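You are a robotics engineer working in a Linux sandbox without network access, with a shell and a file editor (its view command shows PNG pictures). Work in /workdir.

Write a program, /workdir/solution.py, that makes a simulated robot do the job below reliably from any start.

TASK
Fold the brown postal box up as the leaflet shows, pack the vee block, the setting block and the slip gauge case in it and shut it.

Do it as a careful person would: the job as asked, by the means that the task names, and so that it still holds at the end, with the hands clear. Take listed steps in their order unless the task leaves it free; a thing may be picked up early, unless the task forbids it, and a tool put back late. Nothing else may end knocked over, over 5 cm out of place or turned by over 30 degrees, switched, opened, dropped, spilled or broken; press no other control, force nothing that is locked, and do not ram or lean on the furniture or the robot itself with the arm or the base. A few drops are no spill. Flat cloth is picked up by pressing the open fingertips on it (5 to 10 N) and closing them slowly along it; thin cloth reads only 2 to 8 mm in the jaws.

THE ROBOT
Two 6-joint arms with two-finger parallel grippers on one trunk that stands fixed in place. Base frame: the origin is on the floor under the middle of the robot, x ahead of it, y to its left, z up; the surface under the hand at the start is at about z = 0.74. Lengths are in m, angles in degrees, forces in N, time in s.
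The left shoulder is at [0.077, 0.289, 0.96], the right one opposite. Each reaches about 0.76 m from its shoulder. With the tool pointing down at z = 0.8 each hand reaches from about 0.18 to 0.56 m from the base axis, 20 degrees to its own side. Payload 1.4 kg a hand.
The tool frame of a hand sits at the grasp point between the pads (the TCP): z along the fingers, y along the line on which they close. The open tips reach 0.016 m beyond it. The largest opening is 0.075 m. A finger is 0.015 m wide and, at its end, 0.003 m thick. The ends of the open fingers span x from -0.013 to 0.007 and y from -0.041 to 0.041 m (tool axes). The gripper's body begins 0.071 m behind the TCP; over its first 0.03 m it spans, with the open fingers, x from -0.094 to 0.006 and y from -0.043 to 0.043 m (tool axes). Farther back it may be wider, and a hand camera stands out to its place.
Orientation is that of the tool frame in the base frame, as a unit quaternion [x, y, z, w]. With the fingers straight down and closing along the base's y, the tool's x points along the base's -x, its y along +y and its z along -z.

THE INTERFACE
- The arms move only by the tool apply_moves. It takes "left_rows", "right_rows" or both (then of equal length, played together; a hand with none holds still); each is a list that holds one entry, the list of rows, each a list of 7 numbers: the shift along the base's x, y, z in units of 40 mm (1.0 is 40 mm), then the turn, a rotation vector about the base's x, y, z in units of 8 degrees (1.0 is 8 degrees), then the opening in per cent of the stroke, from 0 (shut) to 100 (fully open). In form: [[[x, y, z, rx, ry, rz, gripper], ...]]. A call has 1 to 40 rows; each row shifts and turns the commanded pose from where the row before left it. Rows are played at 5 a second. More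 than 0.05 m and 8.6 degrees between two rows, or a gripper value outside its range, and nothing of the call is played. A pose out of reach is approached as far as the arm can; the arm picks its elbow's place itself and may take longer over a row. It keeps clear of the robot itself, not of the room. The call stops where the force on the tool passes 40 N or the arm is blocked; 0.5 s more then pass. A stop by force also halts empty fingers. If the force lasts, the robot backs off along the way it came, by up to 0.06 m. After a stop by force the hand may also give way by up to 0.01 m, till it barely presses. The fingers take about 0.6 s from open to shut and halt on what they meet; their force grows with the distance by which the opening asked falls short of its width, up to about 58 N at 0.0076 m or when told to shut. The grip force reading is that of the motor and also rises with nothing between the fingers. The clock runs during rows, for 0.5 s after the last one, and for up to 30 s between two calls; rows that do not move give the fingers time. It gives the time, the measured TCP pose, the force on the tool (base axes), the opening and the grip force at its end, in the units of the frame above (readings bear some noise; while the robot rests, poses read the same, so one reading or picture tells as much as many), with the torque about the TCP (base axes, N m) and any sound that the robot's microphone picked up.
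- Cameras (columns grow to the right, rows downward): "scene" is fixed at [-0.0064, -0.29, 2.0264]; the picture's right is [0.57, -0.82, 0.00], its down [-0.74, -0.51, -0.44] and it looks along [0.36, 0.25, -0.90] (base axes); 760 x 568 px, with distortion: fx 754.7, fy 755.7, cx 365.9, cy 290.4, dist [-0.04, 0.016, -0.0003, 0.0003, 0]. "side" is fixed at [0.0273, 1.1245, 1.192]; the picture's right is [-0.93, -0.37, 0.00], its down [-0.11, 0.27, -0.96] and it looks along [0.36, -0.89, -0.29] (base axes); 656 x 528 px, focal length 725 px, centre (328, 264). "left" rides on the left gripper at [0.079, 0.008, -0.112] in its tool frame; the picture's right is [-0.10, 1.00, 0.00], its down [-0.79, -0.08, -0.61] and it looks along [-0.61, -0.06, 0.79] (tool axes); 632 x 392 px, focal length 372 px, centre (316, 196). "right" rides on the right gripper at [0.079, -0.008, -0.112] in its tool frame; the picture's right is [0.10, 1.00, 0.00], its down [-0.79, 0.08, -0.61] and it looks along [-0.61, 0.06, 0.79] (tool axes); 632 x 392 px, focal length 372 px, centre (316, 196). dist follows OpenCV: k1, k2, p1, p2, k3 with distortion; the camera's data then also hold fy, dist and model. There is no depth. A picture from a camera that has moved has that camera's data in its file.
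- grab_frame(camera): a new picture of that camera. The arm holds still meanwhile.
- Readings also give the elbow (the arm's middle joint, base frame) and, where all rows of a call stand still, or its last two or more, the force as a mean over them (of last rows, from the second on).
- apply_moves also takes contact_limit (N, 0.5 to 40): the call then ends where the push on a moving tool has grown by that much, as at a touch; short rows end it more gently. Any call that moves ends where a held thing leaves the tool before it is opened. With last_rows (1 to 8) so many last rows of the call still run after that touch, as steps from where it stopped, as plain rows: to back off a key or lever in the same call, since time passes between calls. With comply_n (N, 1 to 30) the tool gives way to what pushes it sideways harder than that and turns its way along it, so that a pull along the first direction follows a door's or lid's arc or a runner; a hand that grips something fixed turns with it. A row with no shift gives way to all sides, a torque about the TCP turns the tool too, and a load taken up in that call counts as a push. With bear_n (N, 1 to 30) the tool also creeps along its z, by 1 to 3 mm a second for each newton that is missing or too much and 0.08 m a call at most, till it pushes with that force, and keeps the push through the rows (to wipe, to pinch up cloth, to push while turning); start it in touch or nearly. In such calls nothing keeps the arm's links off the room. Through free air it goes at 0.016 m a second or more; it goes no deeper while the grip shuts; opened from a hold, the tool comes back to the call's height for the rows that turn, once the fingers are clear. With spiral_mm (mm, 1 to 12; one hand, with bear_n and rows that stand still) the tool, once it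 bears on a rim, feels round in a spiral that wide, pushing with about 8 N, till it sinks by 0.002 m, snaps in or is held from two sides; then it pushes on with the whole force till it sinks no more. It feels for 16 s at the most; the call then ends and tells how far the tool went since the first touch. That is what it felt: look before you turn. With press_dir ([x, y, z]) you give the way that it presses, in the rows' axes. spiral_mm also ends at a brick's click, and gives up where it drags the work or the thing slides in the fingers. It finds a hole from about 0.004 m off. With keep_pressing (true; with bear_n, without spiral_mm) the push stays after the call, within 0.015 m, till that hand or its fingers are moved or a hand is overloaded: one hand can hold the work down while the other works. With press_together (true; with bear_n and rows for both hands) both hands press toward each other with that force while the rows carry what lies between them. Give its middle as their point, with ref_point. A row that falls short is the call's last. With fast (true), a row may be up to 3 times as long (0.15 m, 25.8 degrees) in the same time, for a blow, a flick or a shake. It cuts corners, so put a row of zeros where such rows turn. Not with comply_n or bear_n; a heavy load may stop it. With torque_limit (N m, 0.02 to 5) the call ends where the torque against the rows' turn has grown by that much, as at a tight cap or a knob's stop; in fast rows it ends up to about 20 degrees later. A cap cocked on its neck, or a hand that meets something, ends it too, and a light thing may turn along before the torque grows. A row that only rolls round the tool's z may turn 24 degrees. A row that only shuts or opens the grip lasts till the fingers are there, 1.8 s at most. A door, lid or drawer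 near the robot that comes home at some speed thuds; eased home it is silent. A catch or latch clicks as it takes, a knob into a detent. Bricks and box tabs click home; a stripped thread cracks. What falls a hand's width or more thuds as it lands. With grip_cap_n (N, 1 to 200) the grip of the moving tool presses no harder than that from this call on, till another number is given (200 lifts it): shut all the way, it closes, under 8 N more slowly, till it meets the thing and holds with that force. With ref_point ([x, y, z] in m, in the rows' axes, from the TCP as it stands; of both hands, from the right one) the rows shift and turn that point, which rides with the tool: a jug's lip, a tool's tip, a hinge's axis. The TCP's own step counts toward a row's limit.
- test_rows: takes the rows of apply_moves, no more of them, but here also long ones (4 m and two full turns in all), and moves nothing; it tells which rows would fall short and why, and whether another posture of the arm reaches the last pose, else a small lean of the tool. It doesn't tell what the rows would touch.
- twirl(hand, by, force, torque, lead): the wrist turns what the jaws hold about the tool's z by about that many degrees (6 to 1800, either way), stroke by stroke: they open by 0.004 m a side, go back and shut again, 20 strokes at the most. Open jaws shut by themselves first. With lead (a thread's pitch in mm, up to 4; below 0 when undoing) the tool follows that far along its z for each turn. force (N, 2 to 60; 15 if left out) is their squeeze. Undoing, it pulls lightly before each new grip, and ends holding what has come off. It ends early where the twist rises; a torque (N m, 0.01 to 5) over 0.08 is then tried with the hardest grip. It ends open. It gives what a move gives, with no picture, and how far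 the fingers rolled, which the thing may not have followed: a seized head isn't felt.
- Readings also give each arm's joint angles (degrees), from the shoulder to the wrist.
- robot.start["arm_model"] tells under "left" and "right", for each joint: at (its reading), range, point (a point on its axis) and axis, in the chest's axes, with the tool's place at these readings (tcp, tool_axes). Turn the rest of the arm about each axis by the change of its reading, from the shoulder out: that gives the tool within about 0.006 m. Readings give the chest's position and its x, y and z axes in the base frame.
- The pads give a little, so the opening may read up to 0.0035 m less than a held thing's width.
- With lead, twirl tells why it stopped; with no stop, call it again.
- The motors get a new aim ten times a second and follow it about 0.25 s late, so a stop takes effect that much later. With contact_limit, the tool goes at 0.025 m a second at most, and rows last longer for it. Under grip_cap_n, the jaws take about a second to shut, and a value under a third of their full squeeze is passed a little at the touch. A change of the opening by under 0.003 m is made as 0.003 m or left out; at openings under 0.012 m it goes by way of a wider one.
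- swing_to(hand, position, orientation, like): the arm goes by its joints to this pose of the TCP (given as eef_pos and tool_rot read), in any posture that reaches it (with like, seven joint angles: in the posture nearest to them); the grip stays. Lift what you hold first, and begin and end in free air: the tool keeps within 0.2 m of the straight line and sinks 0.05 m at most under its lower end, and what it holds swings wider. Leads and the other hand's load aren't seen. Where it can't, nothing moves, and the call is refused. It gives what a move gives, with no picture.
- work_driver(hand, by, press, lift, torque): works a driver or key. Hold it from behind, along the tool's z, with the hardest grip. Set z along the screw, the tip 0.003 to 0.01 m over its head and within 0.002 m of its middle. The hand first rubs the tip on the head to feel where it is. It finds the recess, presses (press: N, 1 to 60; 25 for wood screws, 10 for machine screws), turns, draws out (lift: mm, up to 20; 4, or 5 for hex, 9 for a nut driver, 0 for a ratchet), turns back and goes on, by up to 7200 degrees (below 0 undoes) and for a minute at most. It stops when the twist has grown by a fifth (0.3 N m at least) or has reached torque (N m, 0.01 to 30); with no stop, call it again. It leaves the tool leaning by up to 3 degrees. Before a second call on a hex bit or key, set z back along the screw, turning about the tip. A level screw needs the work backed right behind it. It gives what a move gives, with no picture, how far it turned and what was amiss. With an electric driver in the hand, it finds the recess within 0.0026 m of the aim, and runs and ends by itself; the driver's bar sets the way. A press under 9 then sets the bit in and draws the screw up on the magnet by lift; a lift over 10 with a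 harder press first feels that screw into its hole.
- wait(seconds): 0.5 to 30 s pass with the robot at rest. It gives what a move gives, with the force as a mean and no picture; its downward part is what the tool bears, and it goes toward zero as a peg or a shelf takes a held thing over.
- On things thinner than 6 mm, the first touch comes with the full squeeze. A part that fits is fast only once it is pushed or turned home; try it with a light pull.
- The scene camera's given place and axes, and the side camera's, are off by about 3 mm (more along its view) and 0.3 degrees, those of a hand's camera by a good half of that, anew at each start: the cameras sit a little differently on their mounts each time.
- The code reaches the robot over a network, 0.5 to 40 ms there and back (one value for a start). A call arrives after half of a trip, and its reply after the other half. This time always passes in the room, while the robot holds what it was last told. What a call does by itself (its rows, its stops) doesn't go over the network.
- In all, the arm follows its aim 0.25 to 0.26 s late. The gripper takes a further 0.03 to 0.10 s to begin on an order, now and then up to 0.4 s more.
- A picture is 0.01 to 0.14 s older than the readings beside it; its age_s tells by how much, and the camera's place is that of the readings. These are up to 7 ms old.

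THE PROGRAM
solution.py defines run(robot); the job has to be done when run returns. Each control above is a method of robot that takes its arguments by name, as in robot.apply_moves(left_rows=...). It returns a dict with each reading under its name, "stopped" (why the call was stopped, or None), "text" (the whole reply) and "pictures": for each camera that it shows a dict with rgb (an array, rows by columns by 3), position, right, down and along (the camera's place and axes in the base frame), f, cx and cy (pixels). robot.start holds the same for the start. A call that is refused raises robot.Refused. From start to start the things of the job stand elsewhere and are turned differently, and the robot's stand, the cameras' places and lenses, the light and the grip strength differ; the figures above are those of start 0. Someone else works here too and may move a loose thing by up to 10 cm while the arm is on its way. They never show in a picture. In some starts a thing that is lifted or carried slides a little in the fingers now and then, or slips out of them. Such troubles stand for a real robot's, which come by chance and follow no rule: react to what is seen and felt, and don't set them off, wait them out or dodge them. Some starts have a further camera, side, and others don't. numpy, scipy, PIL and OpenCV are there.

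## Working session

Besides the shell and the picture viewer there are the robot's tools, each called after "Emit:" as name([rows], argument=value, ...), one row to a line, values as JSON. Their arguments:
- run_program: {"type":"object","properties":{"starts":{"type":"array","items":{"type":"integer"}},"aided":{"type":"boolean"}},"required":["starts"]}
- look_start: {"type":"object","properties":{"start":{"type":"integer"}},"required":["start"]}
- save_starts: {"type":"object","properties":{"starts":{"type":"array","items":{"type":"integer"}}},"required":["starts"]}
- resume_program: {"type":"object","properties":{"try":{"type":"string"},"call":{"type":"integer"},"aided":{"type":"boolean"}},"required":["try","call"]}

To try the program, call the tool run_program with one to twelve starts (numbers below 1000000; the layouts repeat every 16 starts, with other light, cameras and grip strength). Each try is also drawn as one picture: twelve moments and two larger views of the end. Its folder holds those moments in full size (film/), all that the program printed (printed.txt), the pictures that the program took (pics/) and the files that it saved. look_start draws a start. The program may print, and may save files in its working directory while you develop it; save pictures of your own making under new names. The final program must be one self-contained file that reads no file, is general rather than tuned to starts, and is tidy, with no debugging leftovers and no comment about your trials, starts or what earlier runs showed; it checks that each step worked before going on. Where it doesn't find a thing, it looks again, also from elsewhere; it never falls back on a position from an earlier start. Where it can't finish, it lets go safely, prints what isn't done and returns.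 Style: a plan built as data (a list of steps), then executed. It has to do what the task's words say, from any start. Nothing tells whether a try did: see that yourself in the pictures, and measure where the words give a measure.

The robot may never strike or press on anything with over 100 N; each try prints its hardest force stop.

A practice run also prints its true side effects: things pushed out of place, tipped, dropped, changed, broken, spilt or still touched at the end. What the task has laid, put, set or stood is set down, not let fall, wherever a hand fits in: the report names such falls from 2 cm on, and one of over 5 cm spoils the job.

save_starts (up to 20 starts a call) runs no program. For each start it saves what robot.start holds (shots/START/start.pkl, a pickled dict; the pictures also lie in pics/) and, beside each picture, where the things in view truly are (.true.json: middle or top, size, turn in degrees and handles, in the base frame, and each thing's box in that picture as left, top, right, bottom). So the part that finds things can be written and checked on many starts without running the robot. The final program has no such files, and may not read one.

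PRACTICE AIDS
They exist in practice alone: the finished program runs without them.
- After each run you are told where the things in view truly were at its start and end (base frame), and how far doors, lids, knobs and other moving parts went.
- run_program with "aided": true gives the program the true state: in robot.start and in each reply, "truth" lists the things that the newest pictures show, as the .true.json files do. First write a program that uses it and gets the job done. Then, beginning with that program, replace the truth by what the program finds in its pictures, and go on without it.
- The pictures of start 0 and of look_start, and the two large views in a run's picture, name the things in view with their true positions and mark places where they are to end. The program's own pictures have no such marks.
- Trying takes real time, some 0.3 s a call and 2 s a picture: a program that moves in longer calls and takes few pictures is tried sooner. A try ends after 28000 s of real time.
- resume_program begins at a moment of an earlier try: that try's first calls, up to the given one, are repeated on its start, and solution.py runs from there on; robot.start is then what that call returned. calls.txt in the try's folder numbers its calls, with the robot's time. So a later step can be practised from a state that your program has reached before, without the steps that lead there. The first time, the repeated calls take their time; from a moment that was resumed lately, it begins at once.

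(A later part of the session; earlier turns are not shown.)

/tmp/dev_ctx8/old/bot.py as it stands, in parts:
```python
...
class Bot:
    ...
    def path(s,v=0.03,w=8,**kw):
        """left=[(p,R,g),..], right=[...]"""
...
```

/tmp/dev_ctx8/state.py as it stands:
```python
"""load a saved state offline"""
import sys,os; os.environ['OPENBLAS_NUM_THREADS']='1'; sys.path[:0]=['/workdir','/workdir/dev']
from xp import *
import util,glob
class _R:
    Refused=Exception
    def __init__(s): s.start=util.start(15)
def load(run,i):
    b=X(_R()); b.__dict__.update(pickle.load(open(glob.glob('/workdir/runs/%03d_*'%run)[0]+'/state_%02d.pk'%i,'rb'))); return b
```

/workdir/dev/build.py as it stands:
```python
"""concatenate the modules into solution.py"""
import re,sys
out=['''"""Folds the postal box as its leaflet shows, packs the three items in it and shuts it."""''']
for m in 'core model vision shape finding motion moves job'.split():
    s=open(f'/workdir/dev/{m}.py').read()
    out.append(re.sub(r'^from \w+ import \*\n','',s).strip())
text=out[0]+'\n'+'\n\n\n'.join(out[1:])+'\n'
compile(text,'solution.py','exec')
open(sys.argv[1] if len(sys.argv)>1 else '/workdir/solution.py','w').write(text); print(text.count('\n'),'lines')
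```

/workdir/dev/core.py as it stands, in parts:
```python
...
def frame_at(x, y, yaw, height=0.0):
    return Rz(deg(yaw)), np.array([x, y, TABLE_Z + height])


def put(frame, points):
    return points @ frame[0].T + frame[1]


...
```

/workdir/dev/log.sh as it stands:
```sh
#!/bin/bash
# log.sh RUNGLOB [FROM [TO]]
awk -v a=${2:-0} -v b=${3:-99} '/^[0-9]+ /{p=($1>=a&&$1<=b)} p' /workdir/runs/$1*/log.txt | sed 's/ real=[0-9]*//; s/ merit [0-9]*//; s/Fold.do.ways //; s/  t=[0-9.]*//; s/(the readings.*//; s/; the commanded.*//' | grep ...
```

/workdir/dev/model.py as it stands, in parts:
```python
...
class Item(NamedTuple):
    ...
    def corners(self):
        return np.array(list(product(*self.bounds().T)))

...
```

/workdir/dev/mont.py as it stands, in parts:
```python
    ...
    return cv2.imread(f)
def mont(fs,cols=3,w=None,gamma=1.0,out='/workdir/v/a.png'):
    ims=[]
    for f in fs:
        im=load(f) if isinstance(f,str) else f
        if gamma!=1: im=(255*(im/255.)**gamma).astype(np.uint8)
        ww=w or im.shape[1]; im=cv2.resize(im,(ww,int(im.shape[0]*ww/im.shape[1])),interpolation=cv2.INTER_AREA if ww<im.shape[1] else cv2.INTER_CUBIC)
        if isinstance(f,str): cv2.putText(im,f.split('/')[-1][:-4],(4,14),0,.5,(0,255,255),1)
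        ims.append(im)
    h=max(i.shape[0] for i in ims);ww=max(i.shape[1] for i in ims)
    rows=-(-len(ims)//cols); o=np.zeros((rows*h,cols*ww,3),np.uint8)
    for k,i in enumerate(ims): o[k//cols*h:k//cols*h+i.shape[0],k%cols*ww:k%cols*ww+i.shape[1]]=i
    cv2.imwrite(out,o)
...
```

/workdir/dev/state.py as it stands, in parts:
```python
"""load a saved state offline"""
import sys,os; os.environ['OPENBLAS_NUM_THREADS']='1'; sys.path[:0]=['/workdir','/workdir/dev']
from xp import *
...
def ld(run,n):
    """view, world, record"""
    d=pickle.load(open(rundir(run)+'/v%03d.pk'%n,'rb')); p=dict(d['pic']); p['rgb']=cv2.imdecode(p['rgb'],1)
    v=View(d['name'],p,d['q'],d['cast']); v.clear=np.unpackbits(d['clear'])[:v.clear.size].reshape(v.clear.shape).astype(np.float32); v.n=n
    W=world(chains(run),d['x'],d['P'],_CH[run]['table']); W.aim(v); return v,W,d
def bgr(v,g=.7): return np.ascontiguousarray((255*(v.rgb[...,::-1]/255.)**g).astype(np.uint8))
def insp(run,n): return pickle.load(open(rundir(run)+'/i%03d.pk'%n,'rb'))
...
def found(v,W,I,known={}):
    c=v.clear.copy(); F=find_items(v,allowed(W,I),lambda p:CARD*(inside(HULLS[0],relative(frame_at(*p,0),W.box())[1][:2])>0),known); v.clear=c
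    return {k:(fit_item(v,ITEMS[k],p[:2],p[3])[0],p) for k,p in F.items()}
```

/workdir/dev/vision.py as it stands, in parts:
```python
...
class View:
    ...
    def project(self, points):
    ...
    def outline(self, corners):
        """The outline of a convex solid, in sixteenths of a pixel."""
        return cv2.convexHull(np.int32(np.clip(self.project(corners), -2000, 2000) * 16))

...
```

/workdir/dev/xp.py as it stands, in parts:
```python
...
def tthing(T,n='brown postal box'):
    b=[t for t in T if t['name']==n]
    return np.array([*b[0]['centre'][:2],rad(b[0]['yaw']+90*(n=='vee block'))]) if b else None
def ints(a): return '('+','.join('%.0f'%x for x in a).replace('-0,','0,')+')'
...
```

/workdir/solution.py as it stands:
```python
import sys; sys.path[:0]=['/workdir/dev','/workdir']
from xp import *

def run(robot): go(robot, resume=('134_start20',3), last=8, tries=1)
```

```bash
cd /workdir && cat dev/motion.py
```

```text
from finding import *

LAG = rad([0.35, 1.1, 0.8, 0.7, 0.75, 0.65])
STIFFNESS = np.array([80.0, 80, 80, 10, 10, 10])
ROOMY = 16


class Key(NamedTuple):
    """A pose on a hand's way: the point between the fingertips, the tool's axes, and how to get there."""
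    tip: np.ndarray
    R: np.ndarray
    opening: float
    push: np.ndarray = np.zeros(3)
    twist: np.ndarray = np.zeros(3)
    pace: float = 1.0
    pause: int = 0
    note: str = ''
    squeeze: float = 30.0

    def within(self, frame):
        R, t = frame
        return self._replace(tip=R @ self.tip + t, R=R @ self.R, push=R @ self.push, twist=R @ self.twist)

    def but(self, opening=None, back=0.0, shift=(0, 0, 0), **changes):
        """A plain key near this one; lengths in mm."""
        return Key(self.tip + (np.array(shift) - back * self.R[:, 2]) / 1000, self.R,
                   self.opening if opening is None else opening / 1000, **{'squeeze': self.squeeze, **changes})


# Where each hand waits, with its camera on the middle of the table.
LOOKOUTS = {'left': Key(np.array([0.31, 0.39, 0.96]), Rz(-72) @ Ry(-15) @ DOWN, STROKE),
            'right': Key(np.array([0.29, -0.30, 0.96]), Rz(66) @ Ry(-24) @ DOWN, STROKE)}


def columns(keys, *fields):
    return [np.array([getattr(key, field) for key in keys]) for field in fields]


class Arm:
    def __init__(self, name, start):
        self.name = name
        self.chain = Chain(start['arm_model'][name], np.array(start['chest position']))
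        self.read(start)
        self.forget()

    def read(self, reply):
        coarse = rad(np.array(reply[self.name + '_joint angles'])[self.chain.used])
        p, R, points, axes = self.chain.forward(coarse)
        J = np.cross(axes, p - points).T
        miss = np.array(reply[self.name + '_eef_pos']) - p
        self.q = coarse + J.T @ np.linalg.solve(J @ J.T + 0.01 * np.eye(3), miss)
        self.opening = reply[self.name + '_gripper_width']

    def forget(self):
        """Take the measured pose for the commanded one."""
        self.goal, self.command, self.grip = self.q, self.chain.forward(self.q)[:2], self.opening
        self.lag, self.key, self.unsure = np.zeros(6), None, True

    def astray(self):
        """Whether, in free air, the robot's command may differ from the one reckoned here."""
        (p, R), (wanted_p, wanted_R) = self.chain.forward(self.q)[:2], self.chain.forward(self.goal)[:2]
        return self.unsure or math.dist(p, wanted_p) > 0.01 or np.linalg.norm(unspin(R @ wanted_R.T)) > rad(3)

    def friction(self, q):
        p, R, points, axes = self.chain.forward(q)
        masses = np.vstack([points[2:], p + R @ [-0.04, 0, -0.09]]) - points[1]
        load = [12.5, 7.25, 2.25, 4, 6] @ np.cross(masses, UP) @ axes[1]
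        return LAG * [1, 0.55 + abs(load) / 14, 1, 1, 1, 1]

    def row(self, q, opening, longest):
        """The row that brings the joints to q in spite of their friction."""
        self.lag = np.clip(self.lag + (q - self.goal) / rad(0.2), -1, 1) if (q != self.goal).any() else self.lag
        p, R = self.chain.forward(np.clip(q + self.lag * self.friction(q), *(self.chain.limits + [0.02, -0.02]).T))[:2]
        shift, turn = p - self.command[0], deg(unspin(R @ self.command[1].T))
        shift *= min(1, longest * 0.049 / (np.linalg.norm(shift) + 1e-12))
        turn *= min(1, longest * 8.5 / (np.linalg.norm(turn) + 1e-12))
        self.goal, self.grip = q, opening
        self.command = (self.command[0] + shift, spin(rad(turn)) @ self.command[1])
        return [*(shift / 0.04).tolist(), *(turn / 8).tolist(), float(np.clip(opening / STROKE * 100, 0, 100))]


class Body:
    """Moves the arms to true poses, allowing for the errors of their readings and the softness of their joints."""

    def __init__(self, robot):
        self.robot = robot
        self.arms = {hand: Arm(hand, robot.start) for hand in HANDS}
        self.world = World({hand: arm.chain for hand, arm in self.arms.items()})
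        self.casts, self.blocks = {}, {}
        self.reply, self.laden, self.heard, self.offset = robot.start, None, '', np.zeros(3)
        self.mover, self.failures = HANDS[0], 0

    def take(self, reply):
        self.reply = reply
        self.heard += ' '.join(re.findall(r'heard:.*', reply['text']))
        for arm in self.arms.values():
            arm.read(reply)

    def view(self, camera, reply=None):
        reply, arm = reply or self.robot.grab_frame(camera=camera), self.arms.get(camera)
        view = View(camera, reply['pictures'][camera], arm and arm.q, self.casts.get(camera))
        self.casts[camera] = view.cast
        self.world.aim(view)
        view.hide(block_corners(np.eye(3), 0, CHEST))
        for hand in HANDS:
            for solid in arm_solids(self.balls(hand), 0.002 if hand == camera else 0.012):
                view.hide(solid)
        return view

    def key_at(self, hand, q):
        p, R = self.world.arm(hand, q)[:2]
        return Key(p + TIP * R[:, 2], R, self.arms[hand].grip)

    def measured(self, hand):
        return self.key_at(hand, self.arms[hand].q)

    def wanted(self, hand):
        return self.arms[hand].key or self.key_at(hand, self.arms[hand].goal)

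    def readings(self, hand, tip, R):
        """The joint readings at true poses, and how far each lies beyond the arm's length."""
        turn, shift = self.world.foot(hand)
        q, over = self.arms[hand].chain.inverse((tip - TIP * R[..., 2] - shift) @ turn, turn.T @ R)
        return q - self.world.joint_error(hand), over

    def solve(self, hand, tip, R, push=None, twist=None):
        """Joint angles to ask for, and by how many degrees or mm they keep within the arm's range."""
        chain = self.arms[hand].chain
        asked, over = self.readings(hand, tip, R)
        if push is not None:
            points, axes = self.world.arm(hand, asked)[2:]
            moments = np.cross(tip[..., None, :] - points, push[..., None, :]) + twist[..., None, :]
            asked = asked + (moments * axes).sum(-1) / STIFFNESS
        margin = deg(np.minimum(asked - chain.limits[:, 0], chain.limits[:, 1] - asked)) - [0, 0, 18, 0, 0, 0]
        return asked, np.minimum(margin.min(-1) - 2, -over * np.where(over > 0, 200, 1000))

    def joints(self, hand, keys):
        return self.solve(hand, *columns(keys, 'tip', 'R', 'push', 'twist'))

    def balls(self, hand, q=None, opening=None):
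        arm = self.arms[hand]
        q, opening = (arm.q, arm.opening) if q is None else (q, opening)
        return arm_balls(arm.chain, self.world.arm(hand, q), opening)

    def told_balls(self, hand, q, opening):
        """The arm as the robot's own guard against collisions sees it."""
        chain = self.arms[hand].chain
        return arm_balls(chain, chain.forward(q), opening)

    def claim(self, hand):
        """The room that an arm takes now."""
        return np.stack([self.balls(hand), self.told_balls(hand, self.arms[hand].goal, self.arms[hand].grip)])

    def gaps(self, hand, asked, opening, partner=None, centres=None, box=None, touch=None):
        """Room to spare, in mm, for each row of joint angles. The fingers may meet the panels in `touch`."""
        told = self.told_balls(hand, asked, opening)
        centres = self.balls(hand, asked, opening) if centres is None else centres
        column = self.arms[hand].chain.foot + [[0, 0, 0.8], [0, 0, 1.0]]
        (Rb, tb), placed = box or (self.world.box(), fold(self.world.angles()))
        far = BALL_DEPTH > (0 if touch is None else 0.05)
        apart, radii = centres[:, far], RADII[far]
        gaps = {'table': apart[..., 2] - radii - TABLE_Z + 0.002,
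                'box': panel_gaps(placed, (apart - tb) @ Rb) - radii + 0.004,
                'chest': np.minimum(block_gaps(CHEST, told) - 0.021, block_gaps(CHEST, centres) - 0.005) - RADII,
                'shoulder': (block_gaps(column, told) - RADII)[:, :HAND_COUNT] - 0.075,
                'upper arm': np.linalg.norm(told[:, HAND_COUNT - 1, None] - told[:, -2:], axis=-1) - 0.085}
        if touch is not None:
            near = ~far & (BALL_DEPTH > 0.005)
            others = [name for name in NAMES if name not in touch]
            gaps['fingers'] = 3 * (panel_gaps(placed, (centres[:, near] - tb) @ Rb, others) - RADII[near])
            low = centres[..., 2] < TABLE_Z + 0.008
            gaps['edge'] = np.where(low, inside(self.world.table, centres[..., :2]) - 0.004, 1)
        for name, (R, t, bounds) in self.blocks.items():
            gap = block_gaps(bounds, (centres - t) @ R) - RADII
            gaps[name] = gap - 0.012 if name == 'leaflet' else 2 * gap
        if partner is not None:
            gaps['other arm'] = arm_gaps(centres, told, partner)[:, None]
        return {name: 1000 * gap.min(-1) for name, gap in gaps.items()}

    def play(self, hand, way, **options):
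        """Play rows of (joint angles, opening)."""
        arm, idle, self.mover = self.arms[hand], self.arms[other(hand)], hand
        while way:
            rows = [arm.row(*step, 3 if 'fast' in options else 1) for step in way[:40]]
            self.take(self.robot.apply_moves(**{hand + '_rows': [rows]}, **options))
            stopped, held = self.reply['stopped'] or '', idle.key
            if stopped:
                arm.forget()
                idle.forget()
                if self.laden or 'left the tool' not in stopped:
                    raise Trouble(stopped)
                if held:
                    self.follow(idle.name, [held])
            elif 'out of reach' in self.reply['text']:
                arm.forget()
                raise Trouble(f'the {hand} hand fell short')
            row = re.search(r'row (\d+)', stopped)
            way = way[max(1, int(row[1])) if row else 40:]

    def follow(self, hand, keys):
        """Go through keys on straight lines."""
        rows = [self.wanted(hand)]
        for b in keys:
            a = rows[-1]
            turn = unspin(b.R @ a.R.T)
            count = math.ceil(max(math.dist(a.tip, b.tip) / 0.012, deg(np.linalg.norm(turn)) / 5.5,
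                                  math.dist(a.push, b.push) / 3, 0.01) / b.pace)
            rows += [Key(a.tip + s * (b.tip - a.tip), spin(s * turn) @ a.R, *(x + s * (y - x) for x, y in zip(a[2:5], b[2:5])))
                     for s in np.arange(1, count) / count] + [b] * (1 + b.pause)
        q, margin = self.joints(hand, rows[1:])
        if margin.min() < -2:
            raise Trouble(f'out of reach of the {hand} hand')
        self.play(hand, [(angles, key.opening) for angles, key in zip(q, rows[1:])], grip_cap_n=keys[-1].squeeze)
        self.arms[hand].key = keys[-1]

    def settle(self, hand):
        """Nudge the joints that friction holds off their goals."""
        arm = self.arms[hand]
        for _ in range(2):
            if np.linalg.norm(self.measured(hand).tip - self.key_at(hand, arm.goal).tip) < 0.0015:
                break
            miss = arm.goal - arm.q
            grow = np.where(miss * arm.lag > 0, np.minimum(np.abs(miss) / arm.friction(arm.q), 1), 0)
            arm.lag = np.where(np.abs(miss) > rad(0.12), np.sign(miss) * (1 + grow), 0)
            self.play(hand, [(arm.goal, arm.grip)] * 2)

    def trim(self, hand):
        """Make up for the sag under a load."""
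        goal, shift = self.wanted(hand), np.zeros(3)
        for _ in range(3):
            miss = goal.tip - self.offset - self.measured(hand).tip
            if np.linalg.norm(miss) < 0.003:
                break
            shift += 0.8 * miss
            self.follow(hand, [goal._replace(tip=goal.tip + shift, pause=1)])
        self.offset = self.offset + shift

    def feel(self, hand):
        """Take over where the edge that a finger pushes on has turned out to be."""
        way = unit(self.wanted(hand).push * [1, 1, 0])
        self.offset = way * np.clip((self.measured(hand).tip - self.wanted(hand).tip) @ way, -0.008, 0.008)

    def borne(self, hand):
        if self.measured(hand).tip[2] < self.wanted(hand).tip[2] - 0.011:
            raise Trouble('the fingers missed the wall')

    def pinched(self, hand):
        if not 0.0007 < self.arms[hand].opening < 0.012:
            raise Trouble('the fingers did not close on the card')

    def doubled(self, hand):
        if self.arms[hand].opening > 0.027:
            raise Trouble('the inner wall did not come down')

    def gripped(self, hand):
        if not 0.034 < self.arms[hand].opening < 0.049:
            raise Trouble('the fingers did not close on the item')
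        self.laden = hand

    def set_down(self, hand):
        self.gripped(hand)
        self.laden = None

    def perform(self, hand, keys):
        """Go through keys given in the box's frame, and at each note do what it names."""
        part, self.offset = [], np.zeros(3)
        for key, after in zip(keys, [*keys[1:], None]):
            R, t = self.world.box()
            part.append(key.within((R, t + self.offset)))
            if key.note or after is None or after.squeeze != key.squeeze:
                self.follow(hand, part)
                part = []
            if key.note:
                getattr(self, key.note)(hand)

    def route(self, hand, key):
        """Joint angles at the corners of a free way to the key."""
        arm, partner = self.arms[hand], self.claim(other(hand))
        here, box = self.key_at(hand, arm.goal), (self.world.box(), fold(self.world.angles()))
        opening = max(arm.grip, key.opening)

        def room(q, opening=opening):
            return np.min(list(self.gaps(hand, q, opening, partner, box=box).values()), axis=0)

        side = 1 if hand == 'left' else -1
        vias = [k.but(back=back, shift=shift) for k in (here, key)
                for back, shift in ((40, (0, 0, 20)), (0, (0, 0, 70)), (0, (-30, 0, 150)), (0, (0, 90 * side, 60)))]
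        q, margin = self.joints(hand, [key, *vias, LOOKOUTS[hand]])
        if margin[0] < -1:
            raise Trouble(f'out of reach of the {hand} hand')
        nodes = np.vstack([arm.goal, q[margin >= -1]])
        chance = np.random.default_rng(0)
        pairs = chance.integers(len(nodes), size=(40, 2))
        nodes = np.vstack([nodes, np.clip(nodes[pairs].mean(1) + chance.normal(0, 0.3, (40, 6)),
                                          *(arm.chain.limits + [0.1, -0.1]).T)])
        ends = room(nodes)
        keep = (ends > ROOMY) | (np.arange(len(nodes)) < 2)
        nodes, ends = nodes[keep], np.minimum(ends[keep] - 2, ROOMY)
        lengths = cdist(nodes, nodes, 'seuclidean', V=[0.3, 0.3, 0.3, 1, 1, 2]) + 0.3
        while True:
            total, before = dijkstra(lengths, indices=1, return_predecessors=True)
            if np.isinf(total[0]):
                raise Trouble(f'no free way for the {hand} hand')
            chain = [0]
            while chain[-1] != 1:
                chain.append(before[chain[-1]])
            for a, b in zip(chain, chain[1:]):
                s = np.linspace(0, 1, 5 + int(lengths[a, b] * 9))
                need = np.minimum(np.minimum(ends[a] + 25 * s, ends[b] + 25 * (1 - s)), ROOMY)
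                if (room(nodes[a] + s[:, None] * (nodes[b] - nodes[a])) < need).any():
                    lengths[a, b] = lengths[b, a] = 0
                    break
            else:
                return nodes[chain]

    def travel(self, hand, key):
        """Go to a key through free air."""
        arm, corners, rows = self.arms[hand], self.route(hand, key), []
        self.world.slacken(hand, key is LOOKOUTS[hand])
        for a, b in zip(corners, corners[1:]):
            p, R = arm.chain.forward(np.linspace(a, b, 11))[:2]
            turns = deg(np.linalg.norm(unspin(R[1:] @ R[:-1].transpose(0, 2, 1)), axis=1))
            count = math.ceil(10 * max(np.linalg.norm(np.diff(p, axis=0), axis=1).max() / 0.05, turns.max() / 13)) + 1
            rows += [a + s * (b - a) for s in np.minimum((np.arange(count) + 0.5) / (count - 1 + 1e-9), 1)]
        self.play(hand, [(q, key.opening) for q in rows + rows[-1:]], fast=True)
        if arm.astray():
            with suppress(self.robot.Refused):
                self.take(self.robot.swing_to(hand=hand, position=arm.command[0].tolist(), like=self.reply[hand + '_joint angles'],
                                              orientation=Rotation.from_matrix(arm.command[1]).as_quat().tolist()))
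                arm.unsure = False
        arm.key = key

    def park(self, hand):
        if self.arms[hand].key is not LOOKOUTS[hand]:
            self.travel(hand, LOOKOUTS[hand])

    def rate(self, hand, options, box, touch, partner=None):
        """The room, in mm or degrees, that a hand has in each way of doing a thing, and the room that it takes."""
        (Rb, tb), count = box[0], len(options)
        tip, R, opening, push, twist = (np.array([[key[i] for key in keys] for _, keys in options]) for i in range(5))
        tip, R = tip @ Rb.T + tb, Rb @ R
        asked, margin = self.solve(hand, tip, R, push @ Rb.T, twist @ Rb.T)
        room = np.where(np.abs(np.diff(asked[..., 5], axis=1)).max(1, initial=0) < 2.6, margin.min(1), -90)
        claims, self.why = [None] * count, ['joints'] * count
        for i in np.flatnonzero(room > 0):
            centres = self.balls(hand, self.readings(hand, tip[i], R[i])[0], opening[i])
            gaps = {'joints': room[i], **self.gaps(hand, asked[i], opening[i], partner, centres, box, touch)}
            self.why[i] = min(gaps, key=lambda name: gaps[name].min())
            room[i] = gaps[self.why[i]].min()
            claims[i] = np.concatenate([centres, self.told_balls(hand, asked[i], opening[i])])
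        return room, claims

    def choose(self, options, holds=None, hands=HANDS, frame=None, angles=None, touch=NAMES):
        """The best of several (cost, keys in the box's frame) ways to do one thing, and to hold the box meanwhile."""
        box = (frame or self.world.box(), fold({**self.world.angles(), **(angles or {})}))
        best, chance = Choice(-np.inf, -np.inf, None, None, []), np.random.default_rng(self.failures)
        for hand in hands:
            idle = other(hand)
            costs = [cost for cost, _ in options] + min(self.failures, 2) * chance.uniform(0, 4, len(options))
            q = self.joints(idle, [LOOKOUTS[idle]])[0][0]
            waiting = None if holds else np.stack([self.balls(idle, q, STROKE), self.told_balls(idle, q, STROKE)])
            room, claims = self.rate(hand, options, box, touch, waiting)
            worth, why = merit(room, costs), self.why
            order = np.argsort(-worth)
            if not holds or worth.max() <= 0:
                best = max(best, Choice(worth.max(), room[order[0]], hand, order[0], [], why[order[0]]))
                continue
            own, taken = self.rate(idle, holds, box, ())
            free = np.flatnonzero(own > 0)
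            held = np.array([[half[-1] for half in np.split(taken[k], 2)] for k in free])
            for i in order[:40 * bool(len(free))]:
                if worth[i] <= max(best.merit, 0):
                    break
                left = np.minimum(np.minimum(own[free], room[i]), 1000 * arm_gaps(held[:, 0], held[:, 1], claims[i]))
                both = merit(left, [costs[i] + holds[k][0] for k in free])
                k = both.argmax()
                if both[k] > best.merit:
                    best = Choice(both[k], left[k], hand, i, holds[free[k]][1], f'{why[i]} {room[i]:.0f}')
        return best


class Choice(NamedTuple):
    merit: float
    room: float
    hand: str
    index: int
    hold: list
    why: str = ''


def arm_gaps(centres, told, partner):
    """The room between rows of one arm's postures and all that the other claims, truly and to the robot's guard."""
    gaps = []
    for mine, theirs, spare in zip((centres, told), np.split(partner, 2), (0.008, 0.018)):
        between = cdist(mine[:, COARSE].reshape(-1, 3), theirs[:, COARSE].reshape(-1, 3))
        between = (between - np.tile(RADII[COARSE], len(theirs))).min(1).reshape(len(mine), -1)
        gaps.append((between - RADII[COARSE]).min(1) - spare)
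    return np.minimum(*gaps)


def merit(room, cost):
    """Above zero where there is room at all."""
    return np.where(room > 0, 100 + np.minimum(room, ROOMY) - cost, room)
```

```bash
cd /workdir && python3 dev/build.py && head -20 solution.py && dev/log.sh 134_start26 25 28 | head -90
```

```text
2210 lines
"""Folds the postal box as its leaflet shows, packs the three items in it and shuts it."""
import math
import re
from collections import Counter
from contextlib import suppress
from functools import lru_cache, partial
from itertools import product
from typing import Callable, NamedTuple

import cv2
import numpy as np
from scipy.sparse.csgraph import dijkstra
from scipy.spatial.distance import cdist
from scipy.spatial.transform import Rotation
from scipy.ndimage import map_coordinates

HANDS = ('left', 'right')
CAMERAS = ('scene', *HANDS)
TABLE_Z = 0.74
CARD = 0.003
25 pack the vee block call=467
  move_box.by_grip left room 32 (box) #14 (408,131,25)
    => i169 box(2,-1,1) peak 7
  shifts.by_push right vee block room 7 (table) #157 (442,89,-13)
    sight v173 corr (7,8,2)
     (75,110) (717,36,51) -> (671,123,229)
25 pack the vee block call=485
  shifts.by_push left vee block room 18 (box) #111 (442,89,-13)
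     (90,35) (661,128,49) -> (638,150,229)
25 pack the vee block call=494
  shifts.by_push left vee block room 11 (joints) #124 (442,89,-13)
    sight v179 corr (5,1,1)
     (240,35) (632,155,49) -> (650,127,214)
25 pack the vee block call=503
  shifts.by_push left vee block room 23 (joints) #67 (442,89,-13)
     (60,35) (640,130,34) -> (651,164,207)
25 pack the vee block call=512
  shifts.by_push left vee block room 11 (box) #87 (442,89,-13)
     (240,70) (641,168,26) -> (654,99,202)
25 pack the vee block call=521
  shifts.by_push left vee block room 16 (joints) #67 (442,89,-13)
     (75,70) (644,102,21) -> (661,153,161)
25 pack the vee block call=530
  shifts.by_push left vee block room 20 (box) #87 (442,89,-13)
    sight v191 corr (2,0,-3)
     (270,70) (652,158,-20) -> (641,83,160)
25 pack the vee block call=538
  shifts.by_push left vee block room 5 (joints) #7 (442,89,-13)
    sight v194 corr (3,-1,1)
     (90,70) (632,86,160) -> (617,15,160)
25 pack the vee block call=547
  shifts.by_push right vee block room 16 (joints) #67 (442,89,-13)
    sight v197 corr (8,1,1)
     (90,70) (613,20,160) -> (603,-50,162)
25 pack the vee block call=556
  Pack.do.ways right vee block room 9 (joints) #106 (442,89,-13)
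pack the vee block: the vee block has been moved
    => i201 box(0,0,1) peak 14
25 pack the vee block call=564
  Pack.do.ways right vee block room 6 (joints) #106 (442,88,-12)
pack the vee block: the vee block has been moved
    => i206 box(0,0,0) peak 11
25 pack the vee block call=572
  Pack.do.ways right vee block room 4 (joints) #102 (442,88,-12)
pack the vee block: the vee block has been moved
    => i211 box(0,0,-0) peak 10
25 pack the vee block call=580
  Pack.do.ways right vee block room 9 (joints) #106 (441,88,-12)
pack the vee block: the vee block has been moved
    => i216 box(0,0,-0) peak 11
25 pack the vee block call=588
  Pack.do.ways right vee block room 6 (joints) #48 (441,88,-12)
pack the vee block: the vee block has been moved
    => i221 box(0,0,-0) peak 8
LEFT ['pack the vee block'] t=1309
```

Emit:
run_program(starts=[16])

```text
start 16: the program ran to its end; ended at 1087 s after 479 calls; force stops 0; side effects: none; picture: runs/140_start16/film.png
truly, at the start (base frame, m): brown postal box middle [0.37, 0.101, 0.741], turned 39.0 degrees; vee block middle [0.513, -0.14, 0.752], turned -109.0 degrees; brown postal box inside top [0.369, 0.102, 0.743], turned 39.0 degrees; setting block middle [0.63, -0.214, 0.75], turned -19.0 degrees; slip gauge case middle [0.442, -0.224, 0.751], turned 87.0 degrees; brown postal box left side middle [0.292, 0.038, 0.741], turned to 0.0 degrees (shut 90.0, open 0.0); brown postal box left back ear middle [0.236, 0.108, 0.741], turned to 0.0 degrees (shut 90.0, open 0.0); brown postal box back wall middle [0.314, 0.171, 0.741], turned to -0.0 degrees (shut 90.0, open 0.0); brown postal box left lid wing middle [0.188, 0.183, 0.741], turned to 0.0 degrees (shut 90.0, open 0.0); brown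 postal box left front ear middle [0.349, -0.034, 0.741], turned to 0.0 degrees (shut 90.0, open 0.0); brown postal box lid middle [0.26, 0.238, 0.741], turned to 0.0 degrees (shut 90.0, open 0.0); brown postal box front wall middle [0.427, 0.03, 0.741], turned to -0.0 degrees (shut 90.0, open 0.0); brown postal box wall top middle [0.441, 0.012, 0.741], turned to 0.0 degrees (shut 90.0, open 0.0); brown postal box inner wall middle [0.455, -0.005, 0.741], turned to 0.0 degrees (shut 90.0, open 0.0); brown postal box right side middle [0.449, 0.163, 0.741], turned to 0.0 degrees (shut 90.0, open 0.0); brown postal box right back ear middle [0.393, 0.233, 0.741], turned to 0.0 degrees (shut 90.0, open 0.0)
truly, at the end (base frame, m): brown postal box middle [0.4, 0.067, 0.741], turned -14.0 degrees; vee block middle [0.431, 0.034, 0.755], turned -104.0 degrees; brown postal box inside top [0.4, 0.069, 0.743], turned -14.0 degrees; setting block middle [0.36, 0.047, 0.753], turned -14.0 degrees; slip gauge case middle [0.403, 0.102, 0.754], turned -14.0 degrees; brown postal box left back ear middle [0.358, 0.148, 0.76], turned to 89.2 degrees (shut 90.0, open 0.0); brown postal box back wall middle [0.418, 0.138, 0.761], turned to 86.9 degrees (shut 90.0, open 0.0); brown postal box left lid wing middle [0.327, 0.091, 0.762], turned to 92.0 degrees (shut 90.0, open 0.0); brown postal box left side middle [0.321, 0.087, 0.761], turned to 89.7 degrees (shut 90.0, open 0.0); brown postal box wall top middle [0.383, 0.001, 0.779], turned to 91.7 degrees (shut 90.0, open 0.0); brown postal box right back ear middle [0.474, 0.119, 0.76], turned to 89.2 degrees (shut 90.0, open 0.0); brown postal box front wall middle [0.382, -0.002, 0.761], turned to 89.2 degrees (shut 90.0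, open 0.0); brown postal box lid middle [0.401, 0.074, 0.776], turned to 95.7 degrees (shut 90.0, open 0.0); brown postal box left front ear middle [0.326, 0.015, 0.76], turned to 89.5 degrees (shut 90.0, open 0.0); brown postal box inner wall middle [0.384, 0.004, 0.761], turned to 87.2 degrees (shut 90.0, open 0.0); brown postal box right front ear middle [0.439, -0.013, 0.76], turned to 89.5 degrees (shut 90.0, open 0.0)
truly, parts that move: brown postal box left side turns from 90 (shut) to 0 (open) degrees: 0 at the start, -0.5 to 148.2 on the way, 89.7 at the end; brown postal box left back ear turns from 90 (shut) to 0 (open) degrees: 0 at the start, -28 to 90.1 on the way, 89.2 at the end; brown postal box back wall turns from 90 (shut) to 0 (open) degrees: -0 at the start, -0.2 to 90.7 on the way, 86.9 at the end; brown postal box left lid wing turns from 90 (shut) to 0 (open) degrees: 0 at the start, -0.1 to 157.8 on the way, 92 at the end; brown postal box left front ear turns from 90 (shut) to 0 (open) degrees: 0 at the start, -25.3 to 92.7 on the way, 89.5 at the end; brown postal box lid turns from 90 (shut) to 0 (open) degrees: 0 at the start, -0.7 to 95.7 on the way, 95.7 at the end; brown postal box front wall turns from 90 (shut) to 0 (open) degrees: -0 at the start, -0 to 90.8 on the way, 89.2 at the end; brown postal box wall top turns from 90 (shut) to 0 (open) degrees: 0 at the start, 0 to 97.9 on the way, 91.7 at the end
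```

```bash
cd /workdir && cat dev/finding.py
```

```text
from shape import *

CELL = 0.004
GROUND = np.stack(np.meshgrid(np.arange(0, 1.1, CELL), np.arange(-0.7, 0.8, CELL), [TABLE_Z]), -1)[:, :, 0]
PATCH = np.stack(np.meshgrid(*[np.arange(-78, 79) * CELL] * 2), -1)


def from_above(views, layer):
    """What the views show of a layer on the table's plane, as a map; zero where nothing is seen."""
    total, weight = 0, 0.01
    for view in views:
        pixels = view.project(GROUND).astype(np.float32)
        seen = cv2.remap(view.clear, pixels, None, cv2.INTER_LINEAR) * ((GROUND - view.t) @ view.R[:, 2] > 0.05)
        seen *= (np.linalg.norm(GROUND - view.t, axis=-1) < 0.7) if view.name in HANDS else 8
        total = total + seen * cv2.remap(layer(view).astype(np.float32), pixels, None, cv2.INTER_LINEAR)
        weight = weight + seen
    return total / weight


def matches(ground, pattern):
    """For each turn, how well and at which (x, y, yaw) a pattern over PATCH best fits a map; the best first."""
    found = []
    for yaw in range(-180, 180, 4):
        turn = cv2.getRotationMatrix2D((len(PATCH) // 2,) * 2, -yaw, 1)
        fit = cv2.filter2D(ground, -1, cv2.warpAffine(pattern.astype(np.float32), turn, pattern.shape),
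                           borderType=cv2.BORDER_CONSTANT)
        found.append((fit.max() / np.abs(pattern).sum(), *GROUND.reshape(-1, 3)[fit.argmax(), :2], rad(yaw)))
    return np.array(sorted(found, reverse=True))


def find_table(views):
    """The outline of the table's top."""
    green = cv2.morphologyEx(np.uint8(from_above(views, lambda view: view.table) > 0.5), cv2.MORPH_OPEN, np.ones((7, 7)))
    if green.sum() < 5000:
        raise Trouble('the table is not in sight')
    hull = cv2.convexHull(GROUND[green > 0][:, :2].astype(np.float32))
    return cv2.approxPolyDP(hull, CELL, True)[:, 0].astype(float)


def find_blank(views, table):
    depth = np.max([inside(hull, PATCH) for hull in HULLS], axis=0)
    pattern = np.select([depth > 0.02, depth > -0.001, depth > -0.02], [0.5, 1, -1])
    ground = from_above(views, lambda view: view.card - view.table) * (inside(table, GROUND[..., :2]) > 0)
    fit, *pose = matches(ground, pattern)[0]
    return pose if fit > 0.4 else None


def leaflet_block(x, y, yaw):
    return Rz(deg(yaw)) @ Rx(LEAFLET_LEAN), np.array([x, y, TABLE_Z]), LEAFLET


def find_leaflet(views, table):
    """The leaflet is told by its lower edge: white behind it, the table before and beside it."""
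    def paper(view):
        lighter = view.light - np.average(view.light, weights=view.table + 1e-9)
        return ramp(lighter, -0.3, 0.4) * ramp(view.warm, 0.09, 0.13) * ramp(view.warm, 0.3, 0.25) - view.table

    along, behind = np.abs(PATCH[..., 0]) - LEAFLET[1, 0], PATCH[..., 1]
    pattern = np.select([np.abs(behind) > 0.022, (along < 0) & (behind > 0), along < 0.03], [0, 1, -1])
    likely = matches(from_above(views, paper) * (inside(table, GROUND[..., :2]) > 0), pattern)[:30]
    layers = [paper(view) * view.clear for view in views]

    def cover(pose):
        return sum(view.total(layer, [block_corners(*leaflet_block(*pose))]) for view, layer in zip(views, layers))
    return leaflet_block(*max(likely, key=lambda row: row[0] * cover(row[1:]))[1:]) if likely[0, 0] > 0.3 else None


def item_marks(view, item, distance):
    """The pixels of an item's colour, with labels and holes filled in and thin fringes left out."""
    def disc(width):
        return cv2.getStructuringElement(cv2.MORPH_ELLIPSE, (max(5, int(width * view.f[0] / distance) | 1),) * 2)
    marks = view.colours[item.colour].astype(np.float32)
    if item.colour == 'wood':
        marks = cv2.dilate(cv2.morphologyEx(marks, cv2.MORPH_CLOSE, disc(0.024)), disc(0)) * (1 - view.table)
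    return cv2.morphologyEx(marks, cv2.MORPH_OPEN, disc(0.007))


def fit_item(view, item, place, height):
    """How well, and at which (x, y, yaw, height) near a place, an item fits the view. Its upright faces mirror
    their surroundings, so they need only be dark."""
    marks, faces = item_marks(view, item, math.dist(view.t, [*place, TABLE_Z])) * view.clear, item.faces()
    solids = np.concatenate([faces, faces * [1, 1, 0]], 1)

    def total(layer, pose, parts):
        return view.total(layer, put(frame_at(*pose, height), parts))

    def mean(layer, weight, pose, parts):
        return total(layer * weight, pose, parts) / (total(weight, pose, parts) + 1)
    ground = view.card if height else view.table
    darker = np.log(mean(np.exp(3 * view.light), ground * view.clear, [*place, 0], solids * [3, 3, 1]) + 1) / 3 - view.light
    dark = view.clear * ramp(darker, 0.3, 0.6) * (0.55 - 0.3 * view.table * (item.colour == 'wood'))
    above, beside = 2 * marks - view.clear, 2 * np.maximum(marks, dark) - view.clear
    _, pose = max((climb(lambda pose: total(above, pose, faces) + total(beside, pose, solids), [*place, yaw], [0.006, 0.006, 0.2])
                   for yaw in rad([0, 45, 90, 135])), key=lambda top: top[0])
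    hulls = item.corners()[None], item.corners()[None] * [1.6, 1.6, 1]
    inner, outer = (np.array([cv2.contourArea(view.outline(put(frame_at(*pose, height), hull[0]))) / 256,
                              total(view.clear, pose, hull), total(marks, pose, hull)]) for hull in hulls)
    seen, (_, around, spill) = inner[1] / (inner[0] + 1), (outer - inner) / (outer[0] - inner[0] + 1)
    shade = item.shade * (-0.1 - mean(darker, marks, pose, faces))
    doubt = 0.8 * spill / (around + 0.05) + 0.3 * max(-shade, 0) + max(0.8 - seen, 0) + 0.4 * max(0.7 - around, 0)
    return mean(marks, view.clear, pose, faces) - doubt, np.r_[pose, height]


def find_items(view, allowed, level, known):
    """Where a view shows items, at allowed places and on what lies there; each is likelier where it was known to be."""
    found = {}
    while True:
        fits = []
        for name in set(ITEMS) - set(found):
            item = ITEMS[name]
            marks = item_marks(view, item, 1.4 * (view.t[2] - TABLE_Z))
            _, _, stats, middles = cv2.connectedComponentsWithStats(np.uint8(marks * view.clear > 0.5))
            for place, size in zip(view.on_table(middles, 0.018)[1:], stats[1:, cv2.CC_STAT_AREA]):
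                usual = cv2.contourArea(view.outline(put(frame_at(*place, 0), item.corners()))) / 256
                steep = math.dist(view.t[:2], place) < max(0.3, 1.3 * (view.t[2] - TABLE_Z))
                if 0.25 * usual < size < 3 * usual and steep and allowed(place):
                    fit, pose = fit_item(view, item, place, level(place))
                    fits.append((fit + 0.15 * (name in known and math.dist(pose[:2], known[name][:2]) < 0.025), name, pose))
        fit, name, pose = max(fits, key=lambda entry: entry[0], default=(0, None, None))
        if fit < 0.68:
            return found
        found[name] = pose
        view.hide(put(frame_at(*pose), ITEMS[name].corners()))


class Likeness:
    """How well a state of the box explains a view: card within its outline, and each panel evenly lit."""

    def __init__(self, view, table):
        step = max(2, round(view.f[0] / (view.t[2] - TABLE_Z) / 600))
        near = cv2.dilate(np.uint8(view.card * view.clear > 0.5), np.ones((16 * step,) * 2)) * view.clear
        pixels = np.argwhere(near[::step, ::step])[:, ::-1] * step
        pixels = np.minimum(pixels + np.random.default_rng(0).integers(step, size=pixels.shape), view.size - 1)
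        pixels = np.vstack([view.size // 2, pixels])
        self.view, at = view, tuple(pixels.T[::-1])
        self.card, self.light = view.card[at], view.light[at]
        self.evidence = (self.card - view.table[at]) * (inside(table, view.on_table(pixels)) > 0.005)
        keep = (np.abs(self.evidence) > 0.2) | (np.arange(len(pixels)) == 0)
        self.card, self.light, self.evidence = self.card[keep], self.light[keep], self.evidence[keep]
        self.pixels, self.rays = np.float32(np.c_[pixels, np.ones(len(pixels))][keep].T), np.float32(view.rays(pixels[keep]).T)
        self.nearness = lru_cache(200)(self.nearness)

    def nearness(self, slab):
        """Which pixels a panel covers, and one over its distance there."""
        corners = np.frombuffer(slab).reshape(-1, 3)
        hull = np.insert(self.view.outline(corners)[:, 0] / 16, 2, 1, 1)
        covered = np.flatnonzero((np.float32(np.cross(hull, np.roll(hull, -1, 0))) @ self.pixels).min(0) > 0)
        normal, depths = corners[1] - corners[0], (corners - self.view.t) @ self.view.R[:, 2]
        slant = normal / (normal @ (corners.mean(0) - self.view.t) + 1e-15)
        return covered, np.clip(slant @ self.rays[:, covered], 1 / depths.max(), 1 / depths.min())

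    def __call__(self, panels):
        nearest, which = np.zeros(len(self.card)), np.zeros(len(self.card), int)
        for i, corners in enumerate(panels, 1):
            covered, near = self.nearness(corners.tobytes())
            ahead = near > nearest[covered]
            nearest[covered[ahead]], which[covered[ahead]] = near[ahead], i
        level = np.bincount(which, self.card * self.light) / (np.bincount(which, self.card) + 1e-9)
        uneven = 0.8 * ramp(np.abs(self.light - level[which]), 0.12, 0.4)
        return (self.evidence - self.card * uneven) @ (which > 0)


def measure_box(views, table, before, after, lost):
    """The box's (x, y, yaw, creases) that best explain the views, after work that was to take it from one state to another."""
    likenesses, changed = [Likeness(view, table) for view in views], after != before
    changed[:3] = False

    def score(state):
        state = settled(state)
        panels = slabs(state[:3], dict(zip(CREASES, deg(state[3:]))))
        surprise = np.sqrt(np.abs(deg(state - after))[3:] / 5 + 0.2) @ np.where(changed, 1, 4)[3:]
        sunk = max(TABLE_Z - 0.002 - min(corners[:, 2].min() for corners in panels), 0)
        overbent = np.maximum(np.abs(deg(state[3:]) - 27) - 77, 0).sum()
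        return sum(likeness(panels) for likeness in likenesses) - 10 * (surprise + overbent) - 30000 * sunk

    def polish(state, free, halvings):
        free = np.flatnonzero(free)
        state = state.copy()

        def part(values):
            state[free] = values
            return score(state)
        top, state[free] = climb(part, state[free], np.r_[0.008, 0.008, 0.06, [0.2] * len(CREASES)][free], halvings)
        return top, state

    def best(states, free, halvings):
        return max((polish(state, free, halvings) for state in states), key=lambda top: top[0])[1]

    place = np.arange(len(after)) < 3
    guesses = np.unique(np.linspace(before, after, 3), axis=0)
    if lost:
        jumps = np.pad(list(product(*[np.arange(-0.12, 0.13, 0.06)] * 2, rad(np.arange(-60, 61, 20)))), ((0, 0), (0, len(CREASES))))
        guesses = sorted((guess + jump for guess in guesses[::2] for jump in jumps), key=score)[-8:]
    state = best(guesses, place, 2)
    state = best([np.where(place, state, guess) for guess in np.linspace(after, before, 5)], changed, 1)
    state = best([state], place | changed, 3)
    for i in np.flatnonzero(~place):
        state = max([state] + [np.where(np.arange(len(state)) == i, angle, state) for angle in rad(np.arange(-45, 121, 15))], key=score)
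    return settled(best([state], place | changed | (np.abs(state - after) > 0.1), 2))
```

View /workdir/runs/140_start16/film.png

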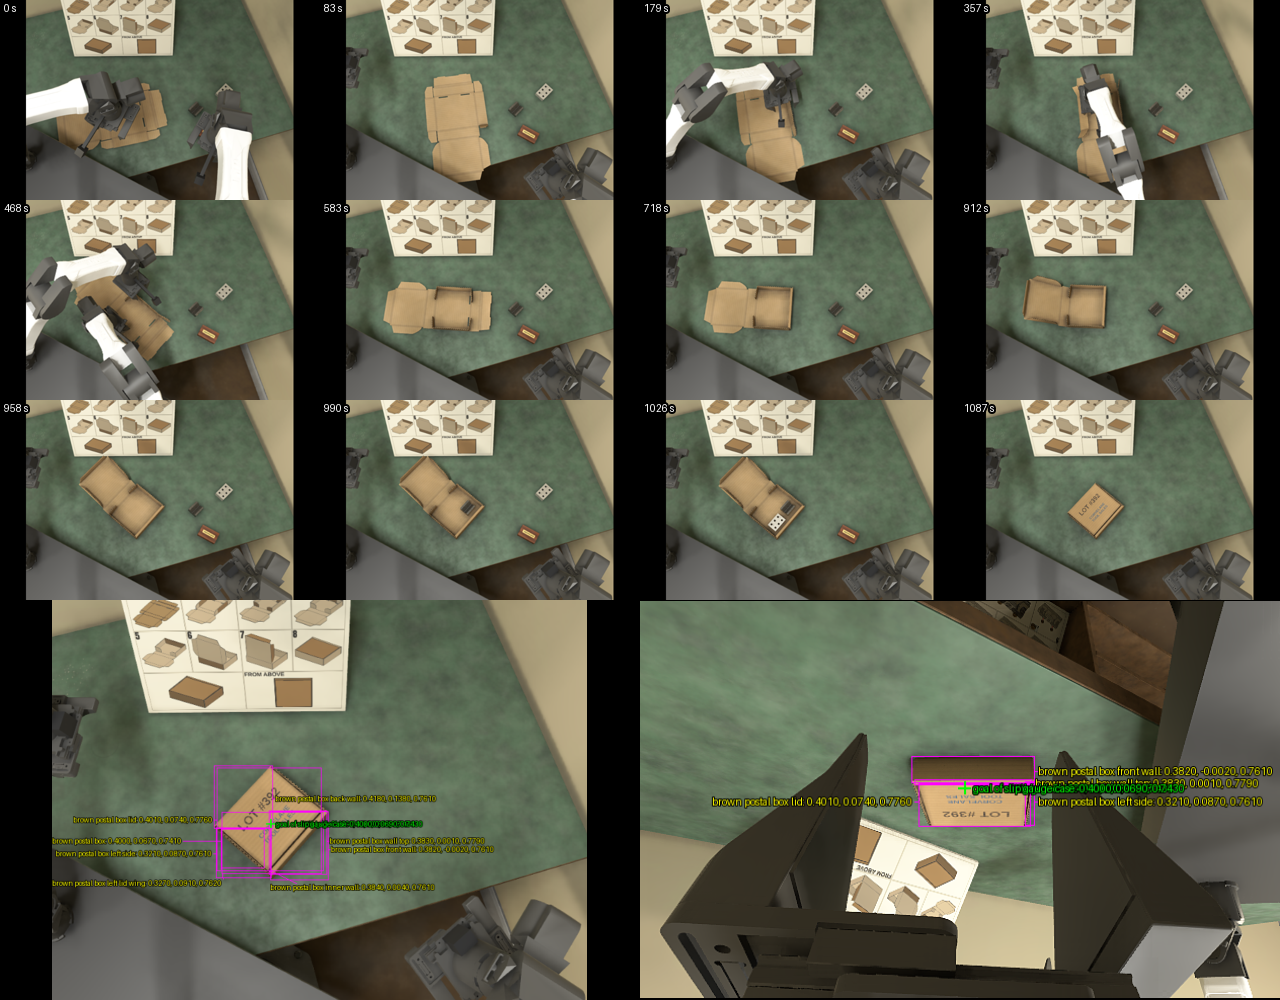

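```bash
cd /workdir && cp solution.py dev/old/solution_run140.py && cat > /tmp/a.py <<'E'
import sys; sys.path[:0]=['/workdir/dev']
from state import *
run=(134,26); I=insp(run,201); ims=[]
for n in (197,199,200,204,205,210):
    v,W,d=ld(run,n); F=found(v,W,I)
    T=tthing(d['truth'],'vee block')
    print(n,v.name,ints(T*[1000,1000,57.3]),{k:('%.2f'%f,ints(p[:3]*[1000,1000,57.3])) for k,(f,p) in F.items()})
    im=bgr(v)
    for k,(f,p) in F.items(): cv2.polylines(im,[v.outline(put(frame_at(*p),ITEMS[k].corners()))],True,(0,0,255),1,cv2.LINE_AA,4)
    c=v.project(np.r_[T[:2],.75][None])[0]; s=.4 if v.name!='scene' else .2
    M=np.array([[1/s,0,210-c[0]/s],[0,1/s,150-c[1]/s]]); ims.append(cv2.warpAffine(im,M,(420,300),flags=cv2.INTER_CUBIC))
cv2.imwrite('/workdir/v/a.png',np.vstack([np.hstack(ims[:3]),np.hstack(ims[3:])]))
E
python3 /tmp/a.py; grep -n "class Item" -A48 dev/model.py
```

```text
197 right (617,15,160) {'vee block': ('0.98', '(613,20,-20)')}
199 scene (603,-50,162) {'slip gauge case': ('0.98', '(539,-163,194)'), 'vee block': ('0.96', '(591,-46,164)'), 'setting block': ('0.95', '(453,-85,65)')}
200 right (603,-50,162) {'slip gauge case': ('0.99', '(566,-155,13)'), 'vee block': ('0.92', '(618,-44,-17)')}
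204 scene (603,-50,162) {'slip gauge case': ('0.98', '(541,-161,14)'), 'vee block': ('0.97', '(592,-45,162)'), 'setting block': ('0.96', '(454,-84,65)')}
205 right (603,-50,162) {'slip gauge case': ('0.99', '(569,-153,13)'), 'vee block': ('0.87', '(621,-42,-17)')}
210 right (603,-50,162) {'slip gauge case': ('0.99', '(565,-155,13)'), 'vee block': ('0.90', '(617,-43,-17)')}
39:class Item(NamedTuple):
40-    """A thing to pack: its size (mm), weight (N), colour, how light it is, its share of the box and its groove (mm)."""
41-    size: tuple
42-    weight: float
43-    colour: str
44-    shade: int
45-    cell: tuple
46-    groove: tuple = ()
47-
48-    def bounds(self):
49-        return np.array(self.size) * [[-0.0005, -0.0005, 0], [0.0005, 0.0005, 0.001]]
50-
51-    def corners(self):
52-        return np.array(list(product(*self.bounds().T)))
53-
54-    def slot(self):
55-        return np.r_[np.mean(self.cell, 0) / 1000, CARD]
56-
57-    def faces(self):
58-        """The corners of its upper faces."""
59-        x, y, z = np.array(self.size) / [2, 2, 1]
60-        ridge = [(-y, z), *self.groove, (y, z)]
61-        return np.array([[(end, *point) for point in pair for end in (-x, x)] for pair in zip(ridge, ridge[1:])]) / 1000
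62-
63-    def period(self):
64-        """The turn after which it looks much the same."""
65-        return np.pi if self.size[0] > 1.2 * self.size[1] else np.pi / 2
66-
67-
68-ITEMS = {'vee block': Item((45, 40, 25), 2.5, 'steel', -1, ((7, -55), (72, 12)), ((-14, 25), (0, 10), (14, 25))),
69-         'setting block': Item((60, 40, 20), 3.0, 'steel', 1, ((-72, -55), (11, 12))),
70-         'slip gauge case': Item((72, 44, 22), 1.5, 'wood', 0, ((-72, 9), (72, 72)))}
71-LEAFLET = np.array([[-0.21, 0, -0.02], [0.21, 0.3, 0]])
72-LEAFLET_LEAN = 60
73-
74-
75-def on_blank(points):
76-    points = np.array(points, float) / 1000
77-    return np.concatenate([points, np.full(points.shape[:-1] + (1,), CARD / 2)], -1)
78-
79-
80-HINGES = {name: (on_blank(PANELS[name][1]).mean(0), unit(np.diff(on_blank(PANELS[name][1]), axis=0)[0]))
81-          for name in CREASES}
82-
83-
84-@lru_cache(4096)
85-def bend(name, angle):
86-    middle, way = HINGES[name]
87-    turn = about(way, angle)
```

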